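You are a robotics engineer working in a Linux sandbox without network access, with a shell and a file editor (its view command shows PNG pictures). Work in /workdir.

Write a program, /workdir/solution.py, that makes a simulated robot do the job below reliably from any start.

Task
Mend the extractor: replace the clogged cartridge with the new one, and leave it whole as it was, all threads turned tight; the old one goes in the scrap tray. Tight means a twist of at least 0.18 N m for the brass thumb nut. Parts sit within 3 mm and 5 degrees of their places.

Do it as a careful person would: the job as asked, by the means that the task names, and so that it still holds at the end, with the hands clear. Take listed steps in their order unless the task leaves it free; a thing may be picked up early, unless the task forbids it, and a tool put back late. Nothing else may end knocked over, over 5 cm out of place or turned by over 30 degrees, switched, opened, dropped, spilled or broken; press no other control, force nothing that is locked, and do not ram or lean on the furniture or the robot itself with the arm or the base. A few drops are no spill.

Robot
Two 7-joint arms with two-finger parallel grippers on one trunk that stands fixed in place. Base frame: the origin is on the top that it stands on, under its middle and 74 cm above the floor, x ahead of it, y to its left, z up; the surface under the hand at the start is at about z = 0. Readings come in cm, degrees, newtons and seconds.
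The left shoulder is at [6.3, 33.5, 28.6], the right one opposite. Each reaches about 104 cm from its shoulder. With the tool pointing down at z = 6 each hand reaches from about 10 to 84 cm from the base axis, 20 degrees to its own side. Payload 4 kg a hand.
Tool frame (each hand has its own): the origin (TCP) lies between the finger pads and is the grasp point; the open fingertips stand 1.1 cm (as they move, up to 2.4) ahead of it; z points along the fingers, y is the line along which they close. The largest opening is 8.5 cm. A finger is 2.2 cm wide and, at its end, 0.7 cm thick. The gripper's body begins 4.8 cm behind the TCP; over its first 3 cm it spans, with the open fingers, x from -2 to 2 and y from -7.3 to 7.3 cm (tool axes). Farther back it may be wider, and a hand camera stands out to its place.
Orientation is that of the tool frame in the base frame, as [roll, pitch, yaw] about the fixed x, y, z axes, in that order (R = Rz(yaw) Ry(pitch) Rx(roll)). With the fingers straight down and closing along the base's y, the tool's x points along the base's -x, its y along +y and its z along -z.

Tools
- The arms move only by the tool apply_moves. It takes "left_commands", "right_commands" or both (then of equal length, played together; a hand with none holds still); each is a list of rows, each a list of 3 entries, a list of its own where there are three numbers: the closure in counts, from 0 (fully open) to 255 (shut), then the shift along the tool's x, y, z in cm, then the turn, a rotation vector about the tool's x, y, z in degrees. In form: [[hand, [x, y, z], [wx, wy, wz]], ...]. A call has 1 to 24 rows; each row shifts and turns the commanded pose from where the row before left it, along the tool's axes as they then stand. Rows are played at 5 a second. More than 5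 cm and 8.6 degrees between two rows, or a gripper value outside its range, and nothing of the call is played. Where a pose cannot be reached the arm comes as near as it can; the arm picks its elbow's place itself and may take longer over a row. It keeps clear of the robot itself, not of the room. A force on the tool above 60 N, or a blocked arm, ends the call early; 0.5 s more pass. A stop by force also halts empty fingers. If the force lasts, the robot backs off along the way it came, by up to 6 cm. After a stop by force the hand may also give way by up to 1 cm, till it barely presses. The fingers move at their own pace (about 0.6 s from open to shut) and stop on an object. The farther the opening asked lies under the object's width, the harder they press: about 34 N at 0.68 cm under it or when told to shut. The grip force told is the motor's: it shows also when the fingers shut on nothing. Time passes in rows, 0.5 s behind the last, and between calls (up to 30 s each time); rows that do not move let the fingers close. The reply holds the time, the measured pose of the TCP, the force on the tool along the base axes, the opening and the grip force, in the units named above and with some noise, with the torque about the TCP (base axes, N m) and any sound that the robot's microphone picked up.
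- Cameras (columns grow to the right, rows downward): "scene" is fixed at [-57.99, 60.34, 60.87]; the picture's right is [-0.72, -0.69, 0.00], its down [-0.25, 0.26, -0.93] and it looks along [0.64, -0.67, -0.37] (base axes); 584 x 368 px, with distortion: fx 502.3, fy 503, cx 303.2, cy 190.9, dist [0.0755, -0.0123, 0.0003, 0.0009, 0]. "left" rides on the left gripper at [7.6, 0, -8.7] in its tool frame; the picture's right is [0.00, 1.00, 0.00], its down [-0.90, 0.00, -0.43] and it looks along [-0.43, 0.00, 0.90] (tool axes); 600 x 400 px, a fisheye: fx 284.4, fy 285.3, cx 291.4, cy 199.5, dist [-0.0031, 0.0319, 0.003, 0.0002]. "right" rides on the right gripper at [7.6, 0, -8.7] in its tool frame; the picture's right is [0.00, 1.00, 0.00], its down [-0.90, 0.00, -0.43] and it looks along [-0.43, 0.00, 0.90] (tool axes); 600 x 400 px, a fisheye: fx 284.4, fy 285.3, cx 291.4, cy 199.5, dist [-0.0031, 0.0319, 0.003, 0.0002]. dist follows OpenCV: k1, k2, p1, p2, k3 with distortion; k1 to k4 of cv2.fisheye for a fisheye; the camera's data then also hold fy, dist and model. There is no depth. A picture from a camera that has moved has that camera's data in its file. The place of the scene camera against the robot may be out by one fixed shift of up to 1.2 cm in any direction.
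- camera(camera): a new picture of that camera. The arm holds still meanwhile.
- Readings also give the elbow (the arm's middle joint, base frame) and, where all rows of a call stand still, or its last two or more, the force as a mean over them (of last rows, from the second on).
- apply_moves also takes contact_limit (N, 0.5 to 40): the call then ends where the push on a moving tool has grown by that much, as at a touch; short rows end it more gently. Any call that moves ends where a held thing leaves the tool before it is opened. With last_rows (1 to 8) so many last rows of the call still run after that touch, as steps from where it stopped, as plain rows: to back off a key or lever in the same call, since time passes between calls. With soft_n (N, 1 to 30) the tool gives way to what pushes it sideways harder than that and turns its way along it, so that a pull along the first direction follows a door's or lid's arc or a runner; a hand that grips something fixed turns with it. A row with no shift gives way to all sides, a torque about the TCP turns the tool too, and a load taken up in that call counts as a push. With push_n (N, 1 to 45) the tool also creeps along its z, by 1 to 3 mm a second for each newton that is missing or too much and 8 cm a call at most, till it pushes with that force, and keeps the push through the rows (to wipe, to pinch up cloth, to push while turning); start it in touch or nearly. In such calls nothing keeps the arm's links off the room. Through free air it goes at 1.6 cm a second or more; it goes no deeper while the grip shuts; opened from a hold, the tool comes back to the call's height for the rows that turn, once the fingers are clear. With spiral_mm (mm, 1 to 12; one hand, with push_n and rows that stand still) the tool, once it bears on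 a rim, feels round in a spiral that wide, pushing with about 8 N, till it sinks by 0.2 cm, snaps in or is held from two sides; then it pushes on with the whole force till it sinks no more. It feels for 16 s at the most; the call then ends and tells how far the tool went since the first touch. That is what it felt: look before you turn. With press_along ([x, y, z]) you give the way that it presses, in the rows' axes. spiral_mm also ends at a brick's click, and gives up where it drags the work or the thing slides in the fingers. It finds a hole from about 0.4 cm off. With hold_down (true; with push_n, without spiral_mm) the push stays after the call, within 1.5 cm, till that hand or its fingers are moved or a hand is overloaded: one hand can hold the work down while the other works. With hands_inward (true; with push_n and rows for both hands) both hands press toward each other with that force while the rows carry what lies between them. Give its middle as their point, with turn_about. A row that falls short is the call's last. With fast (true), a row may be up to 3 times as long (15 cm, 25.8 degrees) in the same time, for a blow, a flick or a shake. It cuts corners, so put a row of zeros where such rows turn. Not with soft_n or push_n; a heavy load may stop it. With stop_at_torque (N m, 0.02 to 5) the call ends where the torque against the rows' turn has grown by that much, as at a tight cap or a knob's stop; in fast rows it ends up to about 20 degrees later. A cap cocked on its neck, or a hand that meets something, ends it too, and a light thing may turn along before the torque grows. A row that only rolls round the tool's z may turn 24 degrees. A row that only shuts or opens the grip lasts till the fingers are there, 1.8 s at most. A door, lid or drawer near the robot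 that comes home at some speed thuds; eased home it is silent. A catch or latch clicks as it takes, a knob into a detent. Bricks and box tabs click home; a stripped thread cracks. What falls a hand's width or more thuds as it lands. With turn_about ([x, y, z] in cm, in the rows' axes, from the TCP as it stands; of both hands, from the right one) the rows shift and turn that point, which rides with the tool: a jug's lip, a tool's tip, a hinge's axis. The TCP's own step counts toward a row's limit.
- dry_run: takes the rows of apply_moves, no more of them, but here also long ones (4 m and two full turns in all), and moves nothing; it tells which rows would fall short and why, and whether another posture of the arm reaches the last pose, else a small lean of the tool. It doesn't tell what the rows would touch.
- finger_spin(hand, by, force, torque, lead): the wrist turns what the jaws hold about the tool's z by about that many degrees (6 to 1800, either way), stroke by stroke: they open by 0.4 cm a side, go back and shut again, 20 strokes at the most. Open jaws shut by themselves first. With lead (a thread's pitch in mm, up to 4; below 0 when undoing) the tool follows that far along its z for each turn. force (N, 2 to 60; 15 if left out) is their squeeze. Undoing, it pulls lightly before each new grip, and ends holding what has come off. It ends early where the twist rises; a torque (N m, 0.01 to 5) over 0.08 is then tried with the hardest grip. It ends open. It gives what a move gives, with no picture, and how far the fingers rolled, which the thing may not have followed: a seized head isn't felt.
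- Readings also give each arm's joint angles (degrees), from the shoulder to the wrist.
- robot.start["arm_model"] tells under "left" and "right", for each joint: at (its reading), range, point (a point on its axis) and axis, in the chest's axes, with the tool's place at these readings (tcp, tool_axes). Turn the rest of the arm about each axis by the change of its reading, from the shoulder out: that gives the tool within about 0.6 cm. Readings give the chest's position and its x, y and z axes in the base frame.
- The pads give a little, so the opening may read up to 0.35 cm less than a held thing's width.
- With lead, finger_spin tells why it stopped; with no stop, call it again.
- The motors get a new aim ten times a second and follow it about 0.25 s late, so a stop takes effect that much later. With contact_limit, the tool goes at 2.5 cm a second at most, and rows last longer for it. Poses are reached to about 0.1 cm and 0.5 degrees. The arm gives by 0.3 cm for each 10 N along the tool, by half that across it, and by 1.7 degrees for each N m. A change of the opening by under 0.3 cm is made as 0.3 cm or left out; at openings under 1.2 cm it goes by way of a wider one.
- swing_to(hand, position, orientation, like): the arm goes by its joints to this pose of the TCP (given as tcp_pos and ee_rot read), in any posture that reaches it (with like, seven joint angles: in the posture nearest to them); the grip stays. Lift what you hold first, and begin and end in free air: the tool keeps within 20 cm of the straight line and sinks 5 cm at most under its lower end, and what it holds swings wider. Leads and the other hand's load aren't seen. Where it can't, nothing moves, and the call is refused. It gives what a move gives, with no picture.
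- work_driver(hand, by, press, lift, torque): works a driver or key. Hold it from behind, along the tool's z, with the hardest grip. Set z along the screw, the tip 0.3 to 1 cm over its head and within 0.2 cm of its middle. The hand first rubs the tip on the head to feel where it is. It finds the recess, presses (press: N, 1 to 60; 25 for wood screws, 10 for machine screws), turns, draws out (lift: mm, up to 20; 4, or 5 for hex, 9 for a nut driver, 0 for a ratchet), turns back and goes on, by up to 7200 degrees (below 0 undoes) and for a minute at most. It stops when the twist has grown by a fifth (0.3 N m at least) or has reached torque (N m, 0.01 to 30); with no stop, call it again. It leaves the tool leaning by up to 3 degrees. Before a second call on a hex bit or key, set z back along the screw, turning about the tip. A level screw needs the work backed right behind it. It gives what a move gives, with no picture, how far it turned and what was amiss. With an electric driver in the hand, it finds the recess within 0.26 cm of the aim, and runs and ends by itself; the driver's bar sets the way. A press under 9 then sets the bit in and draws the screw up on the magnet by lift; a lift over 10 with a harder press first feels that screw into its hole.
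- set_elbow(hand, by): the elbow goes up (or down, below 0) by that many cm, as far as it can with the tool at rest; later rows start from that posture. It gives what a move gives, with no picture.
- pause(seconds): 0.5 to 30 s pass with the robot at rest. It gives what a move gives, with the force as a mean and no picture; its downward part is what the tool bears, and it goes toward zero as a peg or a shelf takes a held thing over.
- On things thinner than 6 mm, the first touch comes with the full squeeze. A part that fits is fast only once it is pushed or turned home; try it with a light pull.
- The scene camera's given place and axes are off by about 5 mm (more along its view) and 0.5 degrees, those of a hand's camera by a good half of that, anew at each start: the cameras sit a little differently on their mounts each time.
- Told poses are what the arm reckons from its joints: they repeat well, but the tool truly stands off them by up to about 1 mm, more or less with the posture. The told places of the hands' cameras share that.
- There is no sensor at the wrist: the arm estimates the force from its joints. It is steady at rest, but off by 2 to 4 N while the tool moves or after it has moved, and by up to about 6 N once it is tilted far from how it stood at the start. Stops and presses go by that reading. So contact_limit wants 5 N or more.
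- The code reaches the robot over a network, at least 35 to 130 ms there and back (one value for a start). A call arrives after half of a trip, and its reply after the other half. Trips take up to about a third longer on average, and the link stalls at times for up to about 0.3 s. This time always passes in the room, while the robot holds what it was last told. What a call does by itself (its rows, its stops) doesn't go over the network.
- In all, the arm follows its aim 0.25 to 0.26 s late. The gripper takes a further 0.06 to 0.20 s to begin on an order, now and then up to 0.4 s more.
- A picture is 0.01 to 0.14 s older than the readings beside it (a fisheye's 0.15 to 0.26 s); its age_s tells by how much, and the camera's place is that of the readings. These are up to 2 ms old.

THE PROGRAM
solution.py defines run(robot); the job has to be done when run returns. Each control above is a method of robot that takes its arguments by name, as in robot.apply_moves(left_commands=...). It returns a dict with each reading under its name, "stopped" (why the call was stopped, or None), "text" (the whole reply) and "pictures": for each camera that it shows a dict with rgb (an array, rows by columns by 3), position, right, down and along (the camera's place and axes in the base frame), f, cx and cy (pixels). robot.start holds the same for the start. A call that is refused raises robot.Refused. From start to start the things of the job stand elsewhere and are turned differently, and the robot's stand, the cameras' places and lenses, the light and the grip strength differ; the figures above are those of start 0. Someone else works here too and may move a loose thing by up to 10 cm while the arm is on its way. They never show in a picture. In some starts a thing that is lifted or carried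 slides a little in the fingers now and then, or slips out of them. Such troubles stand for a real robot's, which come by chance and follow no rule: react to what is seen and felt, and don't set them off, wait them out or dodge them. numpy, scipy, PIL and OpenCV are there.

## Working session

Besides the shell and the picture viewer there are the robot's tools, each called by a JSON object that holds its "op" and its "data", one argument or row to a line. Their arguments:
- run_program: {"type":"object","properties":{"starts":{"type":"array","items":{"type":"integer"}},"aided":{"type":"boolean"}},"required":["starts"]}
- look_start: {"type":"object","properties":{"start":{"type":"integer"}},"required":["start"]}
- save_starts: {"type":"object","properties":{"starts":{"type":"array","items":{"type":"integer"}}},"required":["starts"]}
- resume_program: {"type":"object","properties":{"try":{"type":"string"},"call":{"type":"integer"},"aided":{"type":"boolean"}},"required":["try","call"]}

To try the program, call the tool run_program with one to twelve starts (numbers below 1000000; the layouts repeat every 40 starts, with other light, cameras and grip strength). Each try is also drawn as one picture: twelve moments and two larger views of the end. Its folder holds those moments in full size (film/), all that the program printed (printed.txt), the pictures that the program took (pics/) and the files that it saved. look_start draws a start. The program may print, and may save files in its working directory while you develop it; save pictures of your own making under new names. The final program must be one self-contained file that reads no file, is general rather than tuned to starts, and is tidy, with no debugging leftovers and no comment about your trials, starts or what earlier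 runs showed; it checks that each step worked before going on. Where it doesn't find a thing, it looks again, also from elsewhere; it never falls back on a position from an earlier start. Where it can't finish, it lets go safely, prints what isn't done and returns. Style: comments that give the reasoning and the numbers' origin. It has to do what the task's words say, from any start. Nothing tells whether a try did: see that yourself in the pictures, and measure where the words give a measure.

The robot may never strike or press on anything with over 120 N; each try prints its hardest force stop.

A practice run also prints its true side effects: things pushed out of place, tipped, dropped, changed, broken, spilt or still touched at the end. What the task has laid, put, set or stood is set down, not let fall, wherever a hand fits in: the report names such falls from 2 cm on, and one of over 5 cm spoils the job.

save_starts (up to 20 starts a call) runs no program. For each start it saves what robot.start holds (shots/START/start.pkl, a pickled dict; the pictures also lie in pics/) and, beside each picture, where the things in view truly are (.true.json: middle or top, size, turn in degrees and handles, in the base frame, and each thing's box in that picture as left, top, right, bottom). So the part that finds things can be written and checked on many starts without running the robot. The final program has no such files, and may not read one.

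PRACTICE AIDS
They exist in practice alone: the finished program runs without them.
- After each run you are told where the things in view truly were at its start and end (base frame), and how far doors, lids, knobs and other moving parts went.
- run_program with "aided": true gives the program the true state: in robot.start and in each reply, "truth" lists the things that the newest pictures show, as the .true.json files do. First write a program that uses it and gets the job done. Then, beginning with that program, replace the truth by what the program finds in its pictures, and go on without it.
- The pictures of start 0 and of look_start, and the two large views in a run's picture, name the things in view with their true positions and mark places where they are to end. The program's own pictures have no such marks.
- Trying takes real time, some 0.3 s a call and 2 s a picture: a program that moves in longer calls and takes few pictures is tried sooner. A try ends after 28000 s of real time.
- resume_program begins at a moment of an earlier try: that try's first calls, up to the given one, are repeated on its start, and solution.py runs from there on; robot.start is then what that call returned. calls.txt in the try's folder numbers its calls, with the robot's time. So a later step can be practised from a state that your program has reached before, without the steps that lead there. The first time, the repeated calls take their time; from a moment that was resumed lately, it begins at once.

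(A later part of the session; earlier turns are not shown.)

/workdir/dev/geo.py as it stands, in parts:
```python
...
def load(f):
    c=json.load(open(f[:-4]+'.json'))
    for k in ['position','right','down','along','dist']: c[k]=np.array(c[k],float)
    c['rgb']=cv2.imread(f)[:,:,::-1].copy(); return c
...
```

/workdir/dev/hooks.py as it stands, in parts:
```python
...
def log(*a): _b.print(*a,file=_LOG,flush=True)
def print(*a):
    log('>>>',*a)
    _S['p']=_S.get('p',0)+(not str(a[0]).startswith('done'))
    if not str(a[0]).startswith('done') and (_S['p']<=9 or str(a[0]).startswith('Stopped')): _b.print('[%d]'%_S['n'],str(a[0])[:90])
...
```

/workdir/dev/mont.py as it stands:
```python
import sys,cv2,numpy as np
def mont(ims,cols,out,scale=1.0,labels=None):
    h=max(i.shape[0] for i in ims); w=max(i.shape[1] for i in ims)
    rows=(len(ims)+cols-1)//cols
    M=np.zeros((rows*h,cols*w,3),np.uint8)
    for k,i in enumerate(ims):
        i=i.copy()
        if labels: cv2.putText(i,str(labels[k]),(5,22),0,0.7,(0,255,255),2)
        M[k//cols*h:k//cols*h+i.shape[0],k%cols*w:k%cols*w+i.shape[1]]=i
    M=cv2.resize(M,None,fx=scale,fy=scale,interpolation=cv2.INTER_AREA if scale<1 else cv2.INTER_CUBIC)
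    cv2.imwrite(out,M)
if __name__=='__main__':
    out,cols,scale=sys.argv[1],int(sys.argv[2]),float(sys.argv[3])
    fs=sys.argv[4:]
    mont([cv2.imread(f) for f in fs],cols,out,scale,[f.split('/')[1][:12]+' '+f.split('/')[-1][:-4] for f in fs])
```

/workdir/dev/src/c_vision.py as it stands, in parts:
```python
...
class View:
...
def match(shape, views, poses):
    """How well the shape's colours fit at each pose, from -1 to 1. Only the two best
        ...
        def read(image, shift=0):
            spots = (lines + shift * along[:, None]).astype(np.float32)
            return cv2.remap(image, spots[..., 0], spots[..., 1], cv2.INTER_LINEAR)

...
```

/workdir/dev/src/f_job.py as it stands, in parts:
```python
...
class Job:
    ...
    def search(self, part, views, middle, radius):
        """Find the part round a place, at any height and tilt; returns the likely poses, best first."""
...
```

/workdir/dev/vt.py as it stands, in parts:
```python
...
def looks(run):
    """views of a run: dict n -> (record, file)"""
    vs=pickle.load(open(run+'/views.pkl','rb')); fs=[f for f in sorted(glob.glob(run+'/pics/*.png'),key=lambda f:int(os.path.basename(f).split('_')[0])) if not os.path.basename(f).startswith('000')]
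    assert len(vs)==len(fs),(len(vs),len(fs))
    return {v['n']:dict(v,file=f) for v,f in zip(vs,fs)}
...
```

{"op": "run_program", "data": {
  "starts": [7,25,4,0,3,2,5,9],
  "aided": true
}}

```text
start 7: the program ran to its end; ended at 1898 s after 1454 calls; force stops 0; side effects: none; picture: runs/023_start7/film.png
truly, at the start (base frame, cm): new cartridge middle [33.8, -6.8, 1.5], turned -3.0 degrees; blue prefilter middle [10.0, 15.0, 4.5], turned 90.0 degrees; black grille middle [10.0, 15.0, 6.9], turned 90.0 degrees; brass thumb nut middle [10.0, 5.8, 7.0], turned 90.0 degrees; brass thumb nut middle [10.0, 24.2, 7.0], turned 90.0 degrees; scrap tray top [16.5, 56.4, 0.4], turned 99.0 degrees; yellow paint jar middle [17.0, 77.0, 5.1], turned 95.0 degrees; scrap tray middle [16.5, 56.4, 1.5], turned 99.0 degrees
truly, at the end (base frame, cm): blue prefilter middle [10.0, 15.1, 4.5], turned 120.0 degrees; black grille middle [10.0, 15.0, 6.9], turned 90.0 degrees; brass thumb nut middle [32.0, 3.5, 0.8], turned 62.0 degrees; brass thumb nut middle [36.6, 29.0, 0.8], turned 105.0 degrees; clogged cartridge middle [16.6, 57.0, 1.9], turned -126.0 degrees; scrap tray top [16.5, 56.4, 0.4], turned 99.0 degrees; blue paint jar middle [16.0, -47.0, 5.1], turned 78.0 degrees; scrap tray middle [16.5, 56.4, 1.5], turned 99.0 degrees
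  return sum / np.asanyarray(count).astype(np.float64)
[598] the first nut won't go into its place
[675] the first nut won't go into its place
[695] the first nut is no longer where it was
[697] searching for the first nut
[778] the first nut won't go into its place
[854] the first nut won't go into its place
[930] the first nut won't go into its place
[997] the first nut won't go into its place
[1070] the first nut won't go into its place
[1451] Stopped: the first nut can't be put in its place. Not done: put the first nut in its place
cpu 84

start 25: the program ran to its end; ended at 1951 s after 1284 calls; force stops 0; side effects: none; picture: runs/023_start25/film.png
truly, at the start (base frame, cm): new cartridge middle [17.9, -11.7, 1.5], turned -20.0 degrees; blue prefilter middle [25.0, -30.0, 4.5], turned -90.0 degrees; black grille middle [25.0, -30.0, 6.9], turned -90.0 degrees; brass thumb nut middle [25.0, -20.8, 7.0], turned -90.0 degrees; brass thumb nut middle [25.0, -39.2, 7.0], turned -90.0 degrees; scrap tray top [21.8, -58.4, 0.4], turned -103.0 degrees; blue paint jar middle [63.0, -61.0, 5.1], turned -106.0 degrees; red paint jar middle [45.0, 6.0, 5.1], turned -74.0 degrees; scrap tray middle [21.8, -58.4, 1.5], turned -103.0 degrees; orange paint jar middle [63.0, 3.0, 5.1], turned -110.0 degrees; leaflet middle [52.0, -29.6, 13.3], turned -70.0 degrees; dried pour middle [54.0, -82.0, 0.9], turned -93.0 degrees; green paint jar middle [33.0, -90.0, 5.1], turned -79.0 degrees
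truly, at the end (base frame, cm): blue prefilter middle [24.9, -30.1, 4.5], turned -60.0 degrees; black grille middle [25.0, -30.0, 6.9], turned -90.0 degrees; brass thumb nut middle [25.0, -20.8, 6.9], turned -85.0 degrees; brass thumb nut middle [25.0, -39.2, 6.9], turned -91.0 degrees; clogged cartridge middle [20.7, -57.2, 1.9], turned -158.0 degrees; scrap tray top [21.8, -58.4, 0.4], turned -103.0 degrees; purple paint jar middle [35.0, 31.0, 5.1], turned -100.0 degrees; blue paint jar middle [19.0, 32.0, 5.1], turned -102.0 degrees; scrap tray middle [21.8, -58.4, 1.5], turned -103.0 degrees; red paint jar middle [45.0, 6.0, 5.1], turned -74.0 degrees; dried pour middle [58.0, 25.0, 0.9], turned -95.0 degrees; leaflet middle [53.2, -30.4, 13.3], turned -72.0 degrees
  return sum / np.asanyarray(count).astype(np.float64)
[658] the first nut won't go into its place
[731] the first nut won't go into its place
[799] the first nut won't go into its place
[878] the first nut won't go into its place
[1063] the first nut bears a twist of 0.33 N m
[1262] the second nut bears a twist of 0.26 N m
cpu 49

start 4: the program ran to its end; ended at 1545 s after 1016 calls; force stops 0; side effects: none; picture: runs/023_start4/film.png
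truly, at the start (base frame, cm): new cartridge middle [28.6, 51.6, 1.5], turned -150.0 degrees; blue prefilter middle [30.0, 15.0, 4.5], turned -90.0 degrees; black grille middle [30.0, 15.0, 6.9], turned -90.0 degrees; brass thumb nut middle [30.0, 24.2, 7.0], turned -90.0 degrees; brass thumb nut middle [30.0, 5.8, 7.0], turned -90.0 degrees; scrap tray top [27.0, -20.9, 0.4], turned -100.0 degrees; leaflet middle [52.3, 13.7, 13.3], turned -88.0 degrees; red paint jar middle [50.0, 51.0, 5.1], turned -74.0 degrees; orange paint jar middle [68.0, 48.0, 5.1], turned -110.0 degrees; purple paint jar middle [40.0, 76.0, 5.1], turned -100.0 degrees; blue paint jar middle [68.0, -16.0, 5.1], turned -106.0 degrees; dried pour middle [63.0, 70.0, 0.9], turned -95.0 degrees
truly, at the end (base frame, cm): blue prefilter middle [30.0, 15.0, 4.5], turned -90.0 degrees; black grille middle [30.0, 15.0, 6.9], turned -90.0 degrees; brass thumb nut middle [30.0, 24.2, 6.9], turned -73.0 degrees; brass thumb nut middle [30.0, 5.8, 6.9], turned -45.0 degrees; clogged cartridge middle [27.3, -20.7, 1.9], turned -122.0 degrees; scrap tray top [27.0, -20.9, 0.4], turned -100.0 degrees; green paint jar middle [38.0, -45.0, 5.1], turned -79.0 degrees; yellow paint jar middle [23.0, -47.0, 5.1], turned -85.0 degrees; scrap tray middle [27.0, -20.9, 1.5], turned -100.0 degrees; blue paint jar middle [24.0, 77.0, 5.1], turned -102.0 degrees; purple paint jar middle [40.0, 76.0, 5.1], turned -100.0 degrees; red paint jar middle [50.0, 51.0, 5.1], turned -74.0 degrees; dried pour middle [59.0, -37.0, 0.9], turned -93.0 degrees
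  return sum / np.asanyarray(count).astype(np.float64)
[612] the first nut won't go into its place
[800] the first nut bears a twist of 0.40 N m
[994] the second nut bears a twist of 0.34 N m
cpu 34

start 0: the program ran to its end; ended at 1596 s after 1002 calls; force stops 0; side effects: none; picture: runs/023_start0/film.png
truly, at the start (base frame, cm): new cartridge middle [7.0, -15.8, 1.5], turned 147.0 degrees; blue prefilter middle [30.0, -25.0, 4.5], turned -90.0 degrees; black grille middle [30.0, -25.0, 6.9], turned -90.0 degrees; brass thumb nut middle [30.0, -15.8, 7.0], turned -90.0 degrees; brass thumb nut middle [30.0, -34.2, 7.0], turned -90.0 degrees; scrap tray top [25.4, -60.1, 0.4], turned -51.0 degrees; red paint jar middle [50.0, 11.0, 5.1], turned -74.0 degrees; orange paint jar middle [68.0, 8.0, 5.1], turned -110.0 degrees; leaflet middle [63.6, -26.8, 13.3], turned -94.0 degrees; scrap tray middle [25.4, -60.1, 1.5], turned -51.0 degrees; blue paint jar middle [68.0, -56.0, 5.1], turned -106.0 degrees; dried pour middle [63.0, 30.0, 0.9], turned -95.0 degrees
truly, at the end (base frame, cm): blue prefilter middle [30.0, -25.1, 4.5], turned -91.0 degrees; black grille middle [30.0, -25.1, 6.9], turned -90.0 degrees; brass thumb nut middle [30.0, -15.8, 6.9], turned -163.0 degrees; brass thumb nut middle [30.0, -34.2, 6.9], turned -137.0 degrees; clogged cartridge middle [25.4, -60.1, 1.9], turned -163.0 degrees; scrap tray top [25.4, -60.1, 0.4], turned -51.0 degrees; purple paint jar middle [40.0, 36.0, 5.1], turned -100.0 degrees; blue paint jar middle [24.0, 37.0, 5.1], turned -102.0 degrees; scrap tray middle [25.4, -60.1, 1.5], turned -51.0 degrees; red paint jar middle [50.0, 11.0, 5.1], turned -74.0 degrees
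  return sum / np.asanyarray(count).astype(np.float64)
[709] the first nut bears a twist of 0.28 N m
[793] the second nut won't go into its place
[980] the second nut bears a twist of 0.25 N m
cpu 36

start 3: the program ran to its end; ended at 1829 s after 1283 calls; force stops 0; side effects: none; picture: runs/023_start3/film.png
truly, at the start (base frame, cm): new cartridge middle [19.5, 29.6, 1.5], turned 173.0 degrees; blue prefilter middle [25.0, 10.0, 4.5], turned -90.0 degrees; black grille middle [25.0, 10.0, 6.9], turned -90.0 degrees; brass thumb nut middle [25.0, 19.2, 7.0], turned -90.0 degrees; brass thumb nut middle [25.0, 0.8, 7.0], turned -90.0 degrees; scrap tray top [25.6, -28.8, 0.4], turned -90.0 degrees; red paint jar middle [45.0, 46.0, 5.1], turned -74.0 degrees; leaflet middle [51.9, 8.9, 13.3], turned -80.0 degrees; orange paint jar middle [63.0, 43.0, 5.1], turned -110.0 degrees; dried pour middle [58.0, 65.0, 0.9], turned -95.0 degrees; purple paint jar middle [35.0, 71.0, 5.1], turned -100.0 degrees; blue paint jar middle [63.0, -21.0, 5.1], turned -106.0 degrees; scrap tray middle [25.6, -28.8, 1.5], turned -90.0 degrees
truly, at the end (base frame, cm): blue prefilter middle [25.0, 10.0, 4.5], turned -90.0 degrees; black grille middle [25.1, 10.0, 6.9], turned -90.0 degrees; brass thumb nut middle [35.8, -11.2, 0.8], turned 177.0 degrees; brass thumb nut middle [25.0, 0.8, 6.9], turned -111.0 degrees; clogged cartridge middle [25.6, -29.5, 1.9], turned -115.0 degrees; scrap tray top [25.6, -28.8, 0.4], turned -90.0 degrees; scrap tray middle [25.6, -28.8, 1.5], turned -90.0 degrees; leaflet middle [51.9, 8.9, 13.3], turned -80.0 degrees; blue paint jar middle [63.0, -21.0, 5.1], turned -106.0 degrees; green paint jar middle [33.0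, -50.0, 5.1], turned -79.0 degrees; dried pour middle [54.0, -42.0, 0.9], turned -93.0 degrees; yellow paint jar middle [18.0, -52.0, 5.1], turned -85.0 degrees
[457] the new cartridge slipped out of the fingers
[459] searching for the new cartridge
[627] the first nut won't go into its place
[857] the first nut bears a twist of 0.50 N m
[936] the second nut won't go into its place
[1013] the second nut won't go into its place
[1047] the second nut slipped out of the fingers
[1049] searching for the second nut
solution.py:1658: UserWarning: Gimbal lock detected. Setting third angle to zero since it is not possible to uniquely determine all angles.
  if name in('locate','confirm','check_seated'): log('   =',name,a[0].name,_sh(a[0].pose),r,_truth(a[0].name,a[0].pose,a[0].shape))
solution.py:1659: UserWarning: Gimbal lock detected. Setting third angle to zero since it is not possible to uniquely determine all angles.
  if name=='inspect_load': h=self.hand; log('   = load',h.load.name,'G',_sh(h.grasp),'P',_sh(h.frame@h.grasp),_truth(h.load.name,h.frame@h.grasp,h.load.shape))
[1092] searching for the second nut
[1280] Stopped: the second nut can't be put in its place. Not done: put the second nut in its pla
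cpu 62

start 2: the program ran to its end; ended at 1819 s after 1228 calls; force stops 0; side effects: none; picture: runs/023_start2/film.png
truly, at the start (base frame, cm): new cartridge middle [16.7, 0.1, 1.5], turned 100.0 degrees; blue prefilter middle [30.0, -25.0, 4.5], turned -90.0 degrees; black grille middle [30.0, -25.0, 6.9], turned -90.0 degrees; brass thumb nut middle [30.0, -15.8, 7.0], turned -90.0 degrees; brass thumb nut middle [30.0, -34.2, 7.0], turned -90.0 degrees; scrap tray top [27.8, -65.9, 0.4], turned -64.0 degrees; red paint jar middle [50.0, 11.0, 5.1], turned -74.0 degrees; orange paint jar middle [68.0, 8.0, 5.1], turned -110.0 degrees; leaflet middle [50.5, -19.7, 13.3], turned -93.0 degrees; scrap tray middle [27.8, -65.9, 1.5], turned -64.0 degrees; blue paint jar middle [68.0, -56.0, 5.1], turned -106.0 degrees; dried pour middle [63.0, 30.0, 0.9], turned -95.0 degrees; green paint jar middle [38.0, -85.0, 5.1], turned -79.0 degrees
truly, at the end (base frame, cm): blue prefilter middle [30.0, -25.0, 4.5], turned -70.0 degrees; black grille middle [30.0, -25.0, 6.9], turned -90.0 degrees; brass thumb nut middle [30.0, -15.8, 6.9], turned -128.0 degrees; brass thumb nut middle [30.0, -34.2, 6.9], turned 134.0 degrees; clogged cartridge middle [27.8, -66.0, 1.9], turned -165.0 degrees; scrap tray top [27.8, -65.9, 0.4], turned -64.0 degrees; purple paint jar middle [40.0, 36.0, 5.1], turned -100.0 degrees; blue paint jar middle [24.0, 37.0, 5.1], turned -102.0 degrees; scrap tray middle [27.8, -65.9, 1.5], turned -64.0 degrees; red paint jar middle [50.0, 11.0, 5.1], turned -74.0 degrees; leaflet middle [50.5, -19.7, 13.3], turned -93.0 degrees
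  return sum / np.asanyarray(count).astype(np.float64)
[595] the first nut won't go into its place
[665] the first nut won't go into its place
[690] the fingers missed the first nut
[692] searching for the first nut
[893] the first nut bears a twist of 0.36 N m
[975] the second nut won't go into its place
[1206] the second nut bears a twist of 0.41 N m
cpu 46

start 5: the program ran to its end; ended at 2671 s after 1774 calls; force stops 0; side effects: none; picture: runs/023_start5/film.png
truly, at the start (base frame, cm): new cartridge middle [24.3, 57.7, 1.5], turned -120.0 degrees; blue prefilter middle [35.0, 20.0, 4.5], turned -90.0 degrees; black grille middle [35.0, 20.0, 6.9], turned -90.0 degrees; brass thumb nut middle [35.0, 29.2, 7.0], turned -90.0 degrees; brass thumb nut middle [35.0, 10.8, 7.0], turned -90.0 degrees; scrap tray top [22.0, -21.5, 0.4], turned -85.0 degrees; leaflet middle [55.3, 16.4, 13.3], turned -94.0 degrees; red paint jar middle [55.0, 56.0, 5.1], turned -74.0 degrees; purple paint jar middle [45.0, 81.0, 5.1], turned -100.0 degrees; blue paint jar middle [29.0, 82.0, 5.1], turned -102.0 degrees; scrap tray middle [22.0, -21.5, 1.5], turned -85.0 degrees; orange paint jar middle [73.0, 53.0, 5.1], turned -110.0 degrees
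truly, at the end (base frame, cm): blue prefilter middle [35.0, 20.0, 4.5], turned -98.0 degrees; black grille middle [35.1, 19.9, 6.9], turned -90.0 degrees; brass thumb nut middle [35.0, 29.2, 6.9], turned -128.0 degrees; brass thumb nut middle [35.0, 10.8, 6.9], turned -93.0 degrees; clogged cartridge middle [22.2, -22.5, 1.9], turned -138.0 degrees; scrap tray top [22.0, -21.5, 0.4], turned -85.0 degrees; yellow paint jar middle [28.0, -42.0, 5.1], turned -85.0 degrees; green paint jar middle [43.0, -40.0, 5.1], turned -79.0 degrees; scrap tray middle [22.0, -21.5, 1.5], turned -85.0 degrees; blue paint jar middle [29.0, 82.0, 5.1], turned -102.0 degrees
  return sum / np.asanyarray(count).astype(np.float64)
[508] the fingers missed the prefilter
[510] searching for the prefilter
[577] the grille slipped out of the fingers
[579] searching for the grille
[683] the first nut won't go into its place
[887] the first nut bears a twist of 0.42 N m
[970] the second nut won't go into its place
[1043] the second nut won't go into its place
[1127] the second nut won't go into its place
cpu 83

start 9: the program ran to its end; ended at 1565 s after 1033 calls; force stops 0; side effects: none; picture: runs/023_start9/film.png
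truly, at the start (base frame, cm): new cartridge middle [25.4, 11.0, 1.5], turned -161.0 degrees; blue prefilter middle [25.0, -20.0, 4.5], turned -90.0 degrees; black grille middle [25.0, -20.0, 6.9], turned -90.0 degrees; brass thumb nut middle [25.0, -10.8, 7.0], turned -90.0 degrees; brass thumb nut middle [25.0, -29.2, 7.0], turned -90.0 degrees; scrap tray top [23.3, -45.9, 0.4], turned -108.0 degrees; blue paint jar middle [63.0, -51.0, 5.1], turned -106.0 degrees; leaflet middle [50.5, -15.8, 13.3], turned -83.0 degrees; dried pour middle [54.0, -72.0, 0.9], turned -93.0 degrees; scrap tray middle [23.3, -45.9, 1.5], turned -108.0 degrees; green paint jar middle [33.0, -80.0, 5.1], turned -79.0 degrees; red paint jar middle [45.0, 16.0, 5.1], turned -74.0 degrees; orange paint jar middle [63.0, 13.0, 5.1], turned -110.0 degrees
truly, at the end (base frame, cm): blue prefilter middle [24.9, -20.0, 4.5], turned -89.0 degrees; black grille middle [25.0, -20.0, 6.9], turned -90.0 degrees; brass thumb nut middle [25.0, -10.8, 6.9], turned -171.0 degrees; brass thumb nut middle [25.0, -29.2, 6.9], turned -119.0 degrees; clogged cartridge middle [23.3, -46.0, 1.9], turned -162.0 degrees; scrap tray top [23.3, -45.9, 0.4], turned -108.0 degrees; purple paint jar middle [35.0, 41.0, 5.1], turned -100.0 degrees; blue paint jar middle [19.0, 42.0, 5.1], turned -102.0 degrees; scrap tray middle [23.3, -45.9, 1.5], turned -108.0 degrees; red paint jar middle [45.0, 16.0, 5.1], turned -74.0 degrees; yellow paint jar middle [18.0, -82.0, 5.1], turned -85.0 degrees; green paint jar middle [33.0, -80.0, 5.1], turned -79.0 degrees; dried pour middle [58.0, 35.0, 0.9], turned -95.0 degrees
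  return sum / np.asanyarray(count).astype(np.float64)
[818] the first nut bears a twist of 0.36 N m
[1011] the second nut bears a twist of 0.40 N m
cpu 37
```

```bash
cd /workdir && cat > dev/ins.py <<'E'
import re,sys
# summary of nut insert attempts
for run in sys.argv[1:]:
    L=open(run+'/log.txt').read().split('\n'); on=False; gz=0; out=''
    for l in L:
        if l.startswith('# insert') and 'nut' in l: on=True; print(run[-8:],l); continue
        if on and l.startswith(('#','>>>')) and not l.startswith('# rest'): print('    ',out,'=>',l[:30]); out=''; on=False
        if not on: continue
        m=re.search(r'= load.*G \[\s*(\S+)\s+(\S+)\s+(\S+)\s+\S+\s+(\S+).*TRUE \[(.*?)\] y(\S+) t(\S+)',l)
        if m:
            gz=float(m[3])
            if out.count('L')or out.count('S'): print('    ',out)
            out='t%s w? '%m[7]; continue
        m=re.match(r'\s+(\d+) [lr] apply n(\d+) c255 (\[.*?\])? ?t\d+ \[\s*(\S+)\s+(\S+)\s+(\S+).*F \[(.*?)\].* w (\S+)',l)
        if m and (m[3] or m[2] in('2','4')):
            k='S' if m[3] and 'spiral' in m[3] else 'L' if m[3] else 'P' if m[2]=='4' else 'U'
            out+='%s(%.2f %s,%s F%s w%s) '%(k,float(m[6])+gz,m[4][-4:],m[5][-4:],m[7].split(', ')[2],m[8])
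E
python3 dev/ins.py runs/023_start4 runs/023_start0 runs/023_start9 runs/023_start2 | cut -c1-260
```

```text
3_start4 # insert first nut
     t2 w? L(6.74 9.98,5.75 F-0.3 w2.43) L(6.74 9.98,5.75 F0.7 w2.43) P(6.74 9.98,5.75 F1.3 w2.43) U(7.12 9.94,5.81 F-1.4 w2.43) P(8.45 9.98,5.8 F-2.7 w2.43) 
     t0 w? L(7.26 0.02,5.81 F-1.2 w2.43) S(6.62 9.95,5.74 F10.8 w2.43) L(6.62 9.95,5.74 F-1.2 w2.43) P(6.62 9.95,5.74 F-1.1 w2.43) U(6.89 9.94,5.67 F-1.7 w2.43) P(8.51 9.85,5.61 F-2.2 w2.43) 
     t0 w? L(7.21 0.06,5.98 F0.0 w2.43) S(6.63 9.98,5.77 F1.3 w2.43) L(6.63 9.99,5.77 F0.9 w2.43) P(6.63 9.98,5.77 F1.0 w2.43) U(7.01 9.97,5.76 F-1.1 w2.43) P(8.38 9.99,5.73 F-0.7 w2.43) 
     t0 w? L(7.23 0.12,5.93 F-0.3 w2.43) S(6.61 9.97,5.74 F0.7 w2.43) L(6.61 9.97,5.74 F0.5 w2.43) P(6.61 9.97,5.74 F0.4 w2.43) U(7.04 9.97,5.71 F-0.1 w2.43) P(8.31 9.96,5.68 F-2.0 w2.43)  => >>> the first nut won't go int
3_start4 # insert first nut
     t0 w? L(6.83 0.06,5.74 F0.2 w2.58) L(6.82 0.06,5.73 F-0.2 w2.58) P(6.77 0.05,5.7 F-3.0 w2.47) U(6.77 0.05,5.71 F-10.5 w2.47)  => # screw_on first nut
3_start4 # insert second nut
     t1 w? L(6.79 9.99,4.16 F1.0 w2.43) L(6.79 9.99,4.16 F5.9 w2.43) P(6.79 9.99,4.16 F5.9 w2.43) U(6.79 9.99,4.16 F-0.5 w2.43)  => # screw_on second nut
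3_start0 # insert first nut
     t2 w? L(6.83 9.89,4.18 F0.5 w2.61) L(6.83 9.89,4.18 F0.8 w2.61) P(6.83 9.89,4.18 F1.4 w2.61) U(7.21 9.94,4.24 F-1.1 w2.61) 
     t0 w? L(6.85 9.91,4.17 F0.2 w2.61) L(6.85 9.91,4.17 F0.4 w2.61) P(6.84 9.91,4.18 F-0.3 w2.61) U(6.85 9.91,4.18 F-11.8 w2.61)  => # screw_on first nut
3_start0 # insert second nut
     t1 w? L(6.82 29.8,5.91 F0.7 w2.43) L(6.82 29.8,5.91 F1.1 w2.43) P(6.82 29.8,5.91 F1.3 w2.43) U(7.22 9.76,5.95 F-0.8 w2.43) 
     t0 w? L(6.83 9.78,5.93 F1.3 w2.43) L(6.83 9.78,5.93 F1.7 w2.43) P(6.83 9.78,5.93 F1.9 w2.43) U(7.19 9.74,5.93 F-1.5 w2.43) P(8.37 9.81,15.9 F-0.8 w2.43) 
     t0 w? L(6.86 9.79,5.94 F4.7 w2.43) L(6.86 9.79,5.94 F2.2 w2.43) P(6.86 9.79,5.94 F1.9 w2.43) U(7.24 9.76,5.95 F-0.4 w2.43) 
     t0 w? L(6.87 9.77,5.91 F2.6 w2.43) L(6.87 9.77,5.91 F0.6 w2.43) P(6.87 9.77,5.91 F0.5 w2.43) U(7.25 9.75,5.94 F-1.0 w2.43)  => >>> the second nut won't go in
3_start0 # insert second nut
     t1 w? L(7.28 9.98,5.96 F-0.2 w2.49) S(6.75 9.93,5.88 F-1.8 w2.49) L(6.75 9.93,5.89 F3.5 w2.49) P(6.75 9.93,5.89 F3.5 w2.49) U(6.75 9.93,5.89 F-4.0 w2.49)  => # screw_on second nut
3_start9 # insert first nut
     t0 w? L(6.86 4.99,9.22 F3.2 w2.64) L(6.86 4.98,9.22 F7.2 w2.64) P(6.86 4.99,9.22 F7.2 w2.64) U(6.86 4.99,9.22 F1.7 w2.64)  => # screw_on first nut
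3_start9 # insert second nut
     t1 w? L(7.28 4.94,0.94 F-0.1 w2.45) S(6.71 4.91,0.82 F5.4 w2.45) L(6.71 4.91,0.81 F11.0 w2.45) P(6.70 4.91,0.81 F10.5 w2.45) U(6.71 4.91,0.81 F5.1 w2.45)  => # screw_on second nut
3_start2 # insert first nut
     t0 w? L(6.80 9.98,4.17 F2.6 w2.64) L(6.80 9.98,4.17 F2.7 w2.64) P(6.80 9.98,4.17 F3.0 w2.64) U(7.14 9.97,4.18 F0.1 w2.64) P(8.41 0.06,4.13 F-0.3 w2.64) 
     t0 w? L(6.82 30.,4.19 F1.3 w2.64) L(6.82 30.,4.19 F1.3 w2.64) P(6.82 30.,4.18 F1.2 w2.64) U(7.22 9.97,4.18 F0.0 w2.64) 
     t0 w? L(6.84 9.97,4.16 F2.6 w2.64) L(6.84 9.97,4.16 F2.1 w2.64) P(6.84 9.97,4.16 F1.9 w2.64) U(7.24 9.95,4.16 F-0.6 w2.64) 
     t0 w? L(6.87 9.98,4.17 F1.5 w2.64) L(6.87 9.98,4.17 F1.7 w2.64) P(6.86 9.97,4.17 F1.1 w2.64) U(7.22 9.93,4.13 F0.2 w2.64)  => >>> the first nut won't go int
3_start2 # insert first nut
     t1 w? L(6.79 0.06,4.17 F2.9 w2.64) L(6.79 0.06,4.17 F2.8 w2.64) P(6.79 0.06,4.17 F3.4 w2.64) U(7.19 0.12,4.12 F0.2 w2.64) P(8.30 0.19,4.16 F-0.4 w2.64) 
     t0 w? L(6.83 0.06,4.19 F2.7 w2.64) L(6.83 0.06,4.19 F2.9 w2.64) P(6.83 0.06,4.19 F3.2 w2.64) U(7.24 0.04,4.16 F-0.6 w2.64) 
     t0 w? L(6.86 0.08,4.18 F2.3 w2.64) L(6.86 0.08,4.18 F2.4 w2.64) P(6.86 0.07,4.18 F2.1 w2.64) U(7.25 0.06,4.18 F0.5 w2.64) 
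     t0 w? L(6.87 0.07,4.19 F4.5 w2.64) L(6.87 0.07,4.19 F2.2 w2.64) P(6.86 0.07,4.19 F1.7 w2.64) U(7.29 0.09,34.2 F-1.2 w2.64)  => >>> the first nut won't go int
3_start2 # insert first nut
     t1 w? L(6.74 9.82,3.62 F1.9 w2.44) L(6.74 9.82,3.62 F5.8 w2.44) P(6.74 9.82,3.62 F5.7 w2.44) U(6.74 9.82,3.62 F2.1 w2.44)  => # screw_on first nut
3_start2 # insert second nut
     t1 w? L(6.81 9.95,5.79 F3.6 w2.44) L(6.81 9.95,5.79 F1.1 w2.44) P(6.81 9.95,5.79 F1.2 w2.44) U(7.14 9.94,5.78 F-0.3 w2.44) P(8.43 0.01,5.76 F0.0 w2.44) 
     t0 w? L(6.85 9.94,5.79 F1.5 w2.44) L(6.85 9.94,5.79 F1.6 w2.44) P(6.85 9.94,5.79 F1.9 w2.44) U(7.21 9.94,5.79 F-0.4 w2.44) 
     t0 w? L(6.88 9.97,5.78 F4.4 w2.44) L(6.89 9.97,5.78 F2.1 w2.44) P(6.89 9.97,5.78 F2.2 w2.44) U(7.23 9.95,5.82 F0.1 w2.44) 
     t0 w? L(6.89 9.95,15.8 F3.4 w2.44) L(6.89 9.95,15.8 F3.6 w2.44) P(6.89 9.95,15.8 F3.9 w2.44) U(7.30 9.92,15.8 F0.1 w2.44)  => >>> the second nut won't go in
3_start2 # insert second nut
     t1 w? L(6.81 0.01,5.86 F3.2 w2.48) L(6.81 0.01,5.86 F7.9 w2.48) P(6.81 0.01,5.85 F7.8 w2.48) U(6.81 0.01,5.85 F2.6 w2.48)  => # screw_on second nut
```

```bash
cd /workdir && cat > dev/ins2.py <<'E'
import re,sys
for run in sys.argv[1:]:
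    L=open(run+'/log.txt').read().split('\n'); on=False; ys=[]; out=[]
    for l in L:
        if l.startswith('# insert') and 'nut' in l: on=l.split()[2][0]; ys=[]; continue
        if on and l.startswith(('#','>>>')) and not l.startswith('# rest'):
            out.append('%s:%s%s'%(on,ys[-1] if ys else '', ('OK%d'%len(ys)) if 'screw' in l else 'x')); on=False
        if not on: continue
        m=re.search(r'= load.*TRUE \[(.*?)\] y(\S+) t(\S+)',l)
        if m: ys.append('%d/t%s'%(float(m[2]),m[3]))
    print(run[-7:],' '.join(out))
E
python3 dev/ins2.py runs/023_start* runs/018_start17; grep -n "= load.*nut" runs/023_start2/log.txt | head -2 | cut -c1-200;  awk '/# insert second nut/{c++} c==1' runs/023_start9/log.txt | grep -A3 "spiral" | head -8 | cut -c1-420
```

```text
_start0 f:-103/t0OK2 s:-122/t0x s:-138/t1OK1
_start2 f:-134/t0x f:-132/t0x f:177/t1OK1 s:-122/t0x s:-88/t1OK1
start25 f:-40/t0x f:-40/t0x f:-40/t0x f:-40/t0x f:-52/t0OK1 s:-48/t2OK1
_start3 f:-96/t0x f:-72/t0OK1 s:-148/t0x s:-149/t0x s:x
_start4 f:-54/t0x f:-14/t0OK1 s:-45/t1OK1
_start5 f:-60/t0x f:-55/t1OK1 s:-120/t0x s:-121/t0x s:-120/t0x s:-120/t0x s:-121/t0x s:-120/t0x s:-120/t0x s:-120/t0x s:-120/t0x s:-92/t1OK1
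_start7 f:47/t0x f:47/t0x f:36/t0x f:47/t0x f:47/t0x f:47/t0x f:47/t0x f:46/t0x f:47/t0x f:47/t0x
_start9 f:-81/t0OK1 s:-134/t1OK1
start17 f:-172/t0x f:-102/t0OK3 s:-87/t0x s:x s:-2/t0x s:4/t0x s:4/t1OK1
200:   = load first nut G [ -0.11  -0.04  -2.79 -41.9    0.07  -0.07] P [ 29.89 -34.26   8.61  -0.     0.     0.  ] TRUE [29.9, -34.2, 9.4] y-90.0 t0 ERR [-0.01 -0.06 -0.04]
209:   = load first nut G [ -0.    -0.04  -2.79 -41.9    0.07  -0.07] P [ 33.48 -46.     3.85 -67.7    0.    -0.  ] TRUE [33.5, -46.0, 4.6] y-158.0 t0 ERR [-0.02  0.   -0.  ]
  864 l apply n5 c255 ['push_n', 'spiral_mm', 'press_along'] t1278 [ 24.91 -10.82   9.47 -67.6   -2.1    0.3 ] F [3.4, -4.7, 5.4] Mz -0.11 w 2.45 38.3 el63 q567 2 43 -1 ['the left tool went since the first touch: [-0.03, 0.05, -0.09]']
  865 l apply n2 c255 ['contact_limit'] t1279 [ 24.91 -10.81   9.47 -67.6   -2.2    0.3 ] F [2.7, -3.0, 11.0] Mz -0.1 w 2.45 37.7 el63 q567 2 42 -1 
  866 l apply n4 c255  t1281 [ 24.91 -10.81   9.46 -67.6   -2.3    0.3 ] F [2.7, -3.0, 10.5] Mz -0.09 w 2.45 38.0 el63 q567 2 42 -1 
  867 l apply n2 c255  t1282 [ 24.91 -10.81   9.47 -67.6   -2.3    0.3 ] F [3.3, -4.6, 5.1] Mz -0.09 w 2.45 37.3 el63 q567 2 42 -1 
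```

```bash
cd /workdir && grep -n "= confirm first nut\|missed" runs/023_start2/log.txt | sed -n 9,13p | cut -c1-170; grep -B4 "fingers missed" runs/023_start2/log.txt | cut -c1-170; echo; grep -B14 "fingers missed" runs/023_start5/log.txt | grep -v "n1 c130" | cut -c1-170;  grep -A60 "fingers missed" runs/023_start5/log.txt | grep "= locate" | head -1 | cut -c1-170; echo; grep -B22 "no longer" runs/023_start7/log.txt | grep "= conf" | cut -c1-170; echo; awk '/^  1047 /,0' runs/023_start3/log.txt | grep "^#\|^>>>\|   = " | head -30 | cut -c1-190
```

```text
991:>>> the fingers missed the first nut
1073:   = confirm first nut [ 37.32 -37.1   -0.   -13.03   0.     0.  ] True TRUE [37.3, -37.1, 0.8] y-150.0 t0 ERR [ 0.02 -0.   -0.05]
1281:   = confirm first nut [ 30.08 -34.24   6.18 -90.22   0.     0.  ] True TRUE [30.0, -34.2, 6.9] y134.0 t0 ERR [ 0.08 -0.04  0.03]
  687 r apply n1 c130  t995 [ 33.49 -46.     4.78 -25.6    0.1   -0.2 ] F [0.6, -0.3, 1.1] Mz 0.03 w 4.24 0.0 el66 q567 -10 19 10 
  688 r apply n7 c130 ['contact_limit'] t997 [ 33.48 -46.01   2.73 -25.7    0.2   -0.2 ] F [0.2, -1.0, 3.4] Mz 0.05 w 4.24 0.0 el64 q567 -10 15 10 
  689 r apply n1 c130  t998 [ 33.51 -46.04   2.83 -25.2   -0.2    0.2 ] F [1.0, -0.2, 1.7] Mz 0.02 w 4.24 0.1 el64 q567 -10 15 11 
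  690 r apply n1 c255  t999 [ 33.51 -46.04   2.82 -25.2   -0.2    0.2 ] F [1.0, -0.1, 1.8] Mz 0.02 w 0.0 29.2 el64 q567 -10 15 11 
>>> the fingers missed the first nut

   = confirm prefilter [ 35.09  40.87   0.   -50.1    0.     0.  ] True TRUE [35.1, 40.9, 1.1] y-50.0 t0 ERR [-0.01 -0.03  0.  ]
   = locate prefilter [ 35.09  40.87   0.   -50.1    0.     0.  ] None TRUE [35.1, 40.9, 1.1] y-50.0 t0 ERR [-0.01 -0.03  0.  ]
   = grasp left [15.2  0. ]
# pick_up prefilter 15.169090012429919 0
  502 l apply n6 c130  t789 [35.02 40.81  8.18 15.3   0.2   0.  ] F [-0.8, -1.3, -1.9] Mz 0.35 w 4.17 0.0 el67 q567 -11 27 11 
  504 LOOK left
    fit PREFILTER track [ 35.11  40.92   0.   -50.1    0.     0.  ] share 0.86 moved [0.02 0.05 0.   0.   0.   0.  ] 
   = confirm prefilter [ 35.11  40.92   0.   -50.1    0.     0.  ] True TRUE [35.1, 40.9, 1.1] y-50.0 t0 ERR [0.01 0.02 0.  ]
  505 l apply n2 c130  t791 [35.1  40.89  5.22 15.2   0.3   0.  ] F [1.5, 0.0, -1.5] Mz 0.26 w 4.17 0.0 el66 q567 -13 20 14 
  506 l apply n7 c130 ['contact_limit'] t793 [35.11 40.93  3.22 15.3   0.2   0.  ] F [-1.4, 0.0, -0.3] Mz 0.2 w 4.17 0.0 el64 q567 -14 16 15 
  508 l apply n1 c255  t796 [35.12 40.91  3.24 15.2  -0.3   0.1 ] F [0.5, 0.2, -1.8] Mz 0.09 w 0.0 27.8 el64 q567 -14 15 15 
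>>> the fingers missed the prefilter
   = locate prefilter [25.72 42.1   0.    0.    0.    0.  ] None TRUE [25.7, 42.1, 1.1] y-49.0 t0 ERR [ 0.02  0.   -0.  ]

   = confirm first nut [ 25.46   5.8    0.   -33.45   0.     0.  ] True TRUE [25.5, 5.8, 0.8] y59.0 t0 ERR [-0.04  0.   -0.05]
   = confirm first nut [ 25.46   5.8    0.   -33.45   0.     0.  ] False TRUE [32.0, 3.5, 0.8] y62.0 t0 ERR [-6.54  2.3  -0.05]

>>> the second nut slipped out of the fingers
# let_go
   = grasp right [-16.4   0. ]
# locate second nut
>>> searching for the second nut
# examine_nut second nut
   = locate second nut [ 35.34  -3.81   1.25 175.54  90.     0.  ] None TRUE [34.6, -3.8, 1.2] y-96.0 t90 ERR [-0.01  0.05  0.05]
   = grasp right [180   0]
# pick_up second nut 180 0
   = load second nut G [  1.    -0.    -1.8  179.94  90.     0.  ] P [ 35.29  -3.84   2.81 -94.4   89.9   90.06] TRUE [34.7, -3.8, 2.8] y-96.0 t90 ERR [-0.16  0.02  0.01]
# put_aside second nut in its place
   = grasp right [0 0]
   = grasp right [66.1  0. ]
   = load second nut G [  1.    -0.    -1.8  179.94  90.     0.  ] P [  50.33  -21.41    5.14 -119.2    89.72  135.06] TRUE [50.2, -20.8, 5.1] y-165.0 t90 ERR [-0.08  0.11  0.04]
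# set_down 0
# locate second nut
>>> searching for the second nut
# examine_nut second nut
   = locate second nut [ 50.37 -21.43   1.25 103.07  90.     0.  ] None TRUE [50.2, -20.8, 1.2] y-165.0 t90 ERR [0.   0.1  0.05]
   = grasp left [180   0]
# locate second nut
>>> searching for the second nut
# rest right 15
# examine_nut second nut
   = locate second nut [ 50.36 -21.48   1.25 102.61  90.     0.  ] None TRUE [50.2, -20.8, 1.2] y-165.0 t90 ERR [0.   0.05 0.05]
   = grasp left [180   0]
# pick_up second nut 180 0
   = load second nut G [  0.98   0.    -1.78 135.    89.86 -45.01] P [ 50.34 -21.45   2.75 102.61  90.     0.  ] TRUE [50.2, -20.8, 2.7] y-167.0 t90 ERR [-0.02  0.08  0.05]
# put_aside second nut in its place
   = grasp left [0 0]
```

```bash
cd /workdir && python3 - <<'E'
import pickle,re
V=pickle.load(open('runs/023_start25/views.pkl','rb')); last=None
for v in V:
    for t in v['truth']:
        if t['name']=='leaflet' and t['centre']!=last: last=t['centre']; print(v['n'],t['centre'],t['yaw'],t.get('size'),v['caller'],v['load'])
E
grep "= twist" runs/023_start*/log.txt | sed 's/runs.023_//; s/.log.txt: *= twist//' | cut -c1-13 | tr '\n' ' '
```

```text
6 [52.0, -29.6, 13.3] -70.0 [42.0, 19.3, 26.5] survey None
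541 [53.2, -30.4, 13.3] -72.0 [42.0, 19.3, 26.5] inspect_load prefilter
start0 0.2796 start0 0.2501 start2 0.3566 start2 0.2396 start2 0.4064 start25 0.333 start25 0.264 start3 0.1907 start3 0.4982 start4 0.4011 start4 0.3401 start5 0.4182 start5 0.3688 start9 0.3566 start9 0.4031 
```

```bash
cd /workdir && python3 - <<'E'
import pickle,re
V=pickle.load(open('runs/023_start25/views.pkl','rb')); last=None
print([v['n'] for v in V if any(t['name']=='leaflet' for t in v['truth'])])
E
awk '$1>=500 && $1<=541 || /^# /' runs/023_start25/log.txt | awk '/^  500 /,/^  541 /' | grep -v "n1 c" | cut -c1-150 | tail -32
```

```text
[6, 11, 14, 17, 22, 25, 32, 36, 40, 44, 48, 52, 169, 173, 182, 189, 193, 197, 201, 205, 209, 326, 330, 339, 343, 347, 356, 361, 370, 374, 378, 386, 390, 399, 405, 409, 419, 423, 427, 431, 435, 469, 478, 484, 488, 499, 506, 521, 525, 529, 541, 546, 560, 582, 597, 603, 607, 614, 619, 629, 638, 647, 663, 674, 678, 686, 691, 702, 716, 725, 736, 747, 751, 758, 763, 772, 785, 793, 804, 815, 819, 827, 832, 843, 856, 868, 883, 896, 900, 909, 914, 1071, 1075, 1079, 1084, 1090, 1094, 1102, 1109, 1269, 1273, 1277, 1282]
  501 r apply n10 c130  t787 [ 18.87 -55.52  34.99 -60.     0.1    0.1 ] F [0.2, 0.8, -1.1] Mz -0.13 w 4.16 0.1 el70 q567 3 82 -4 
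  502 l apply n3 c255  t788 [ 17.86 -11.59   9.44 -75.1    0.    -0.1 ] F [-3.2, -1.0, -1.9] Mz -0.29 w 1.96 32.7 el62 q567 22 47 -19 
  503 l apply n14 c255  t792 [ 24.85 -29.9   10.87 -73.3   -0.1    0.1 ] F [-2.7, -0.5, -1.1] Mz -0.05 w 1.96 32.3 el50 q567 21 74 -10 
  506 LOOK left
  512 l apply n12 c255 ['contact_limit'] t800 [ 24.94 -29.98   8.93 -73.2    0.3   -0.2 ] F [-3.2, -1.0, -0.8] Mz 0.19 w 1.96 32.8 el49 q567 21 73 -10
  513 l apply n13 c255 ['contact_limit'] t804 [ 24.98 -29.95   6.31 -73.2    0.3   -0.2 ] F [-3.0, -0.1, 1.0] Mz 0.05 w 1.96 33.0 el48 q567 21 70 -10 
  514 l apply n12 c255 ['contact_limit'] t807 [ 24.98 -30.02   4.37 -73.2    0.2   -0.1 ] F [-3.5, 0.7, 6.1] Mz 0.11 w 1.96 32.8 el47 q567 21 68 -10 
  516 l apply n7 c130  t811 [ 24.92 -29.97  10.32 -73.2    0.2   -0.1 ] F [-2.4, 0.0, -0.9] Mz -0.2 w 4.16 0.0 el50 q567 20 74 -9 
# locate new cartridge
  517 l apply n2 c130  t812 [ 24.93 -29.94  16.18 -73.3    0.2   -0.1 ] F [-2.0, -0.8, 0.8] Mz -0.11 w 4.16 0.2 el51 q567 19 82 -8 
  521 LOOK left
# bring prefilter in its place
# locate prefilter
  522 l apply n13 c130  t818 [ 38.06  -4.    15.88 -49.4   -0.3   -0.4 ] F [-2.7, -1.5, -0.2] Mz -0.03 w 4.16 0.0 el64 q567 12 57 -10 
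  525 LOOK left
# pick_up prefilter -49.07379579606815 0
  527 l apply n6 c130  t823 [ 37.99  -3.98   8.23 -49.    -0.1    0.2 ] F [-2.8, -0.6, 1.0] Mz 0.11 w 4.16 0.1 el61 q567 16 47 -14 
  529 LOOK left
  530 l apply n2 c130  t825 [ 38.07  -4.01   5.26 -49.4   -0.1    0.  ] F [-4.1, -0.2, 1.7] Mz 0.03 w 4.16 0.1 el59 q567 17 43 -14 
  531 l apply n7 c130 ['contact_limit'] t827 [ 38.04  -4.04   3.19 -49.3    0.    -0.2 ] F [-2.4, -0.6, 0.8] Mz 0.13 w 4.16 0.1 el58 q567 18 40 -15 
  539 l apply n4 c255 ['contact_limit'] t834 [ 38.15  -4.03   4.82 -48.9    0.1    0.2 ] F [-3.3, 0.1, -0.6] Mz -0.27 w 1.96 32.8 el59 q567 17 42 -14 
  541 LOOK left
```

```bash
cd /workdir && python3 - <<'E'
exec(open('dev/vt.py').read())
L=looks('runs/023_start25')
ns=[n for n in L if 500<n<=541][-3:]
ims=[cv2.resize(cv2.imread(L[n]['file']),None,fx=0.6,fy=0.6) for n in ns]
m=cv2.imread('runs/023_start25/map.png'); m=cv2.resize(m,(480,240))
cv2.imwrite('/tmp/o.png',np.vstack([np.hstack(ims),np.hstack([m,np.zeros((240,600,3),np.uint8)])])); print(ns)
E
```

```text
[525, 529, 541]
```

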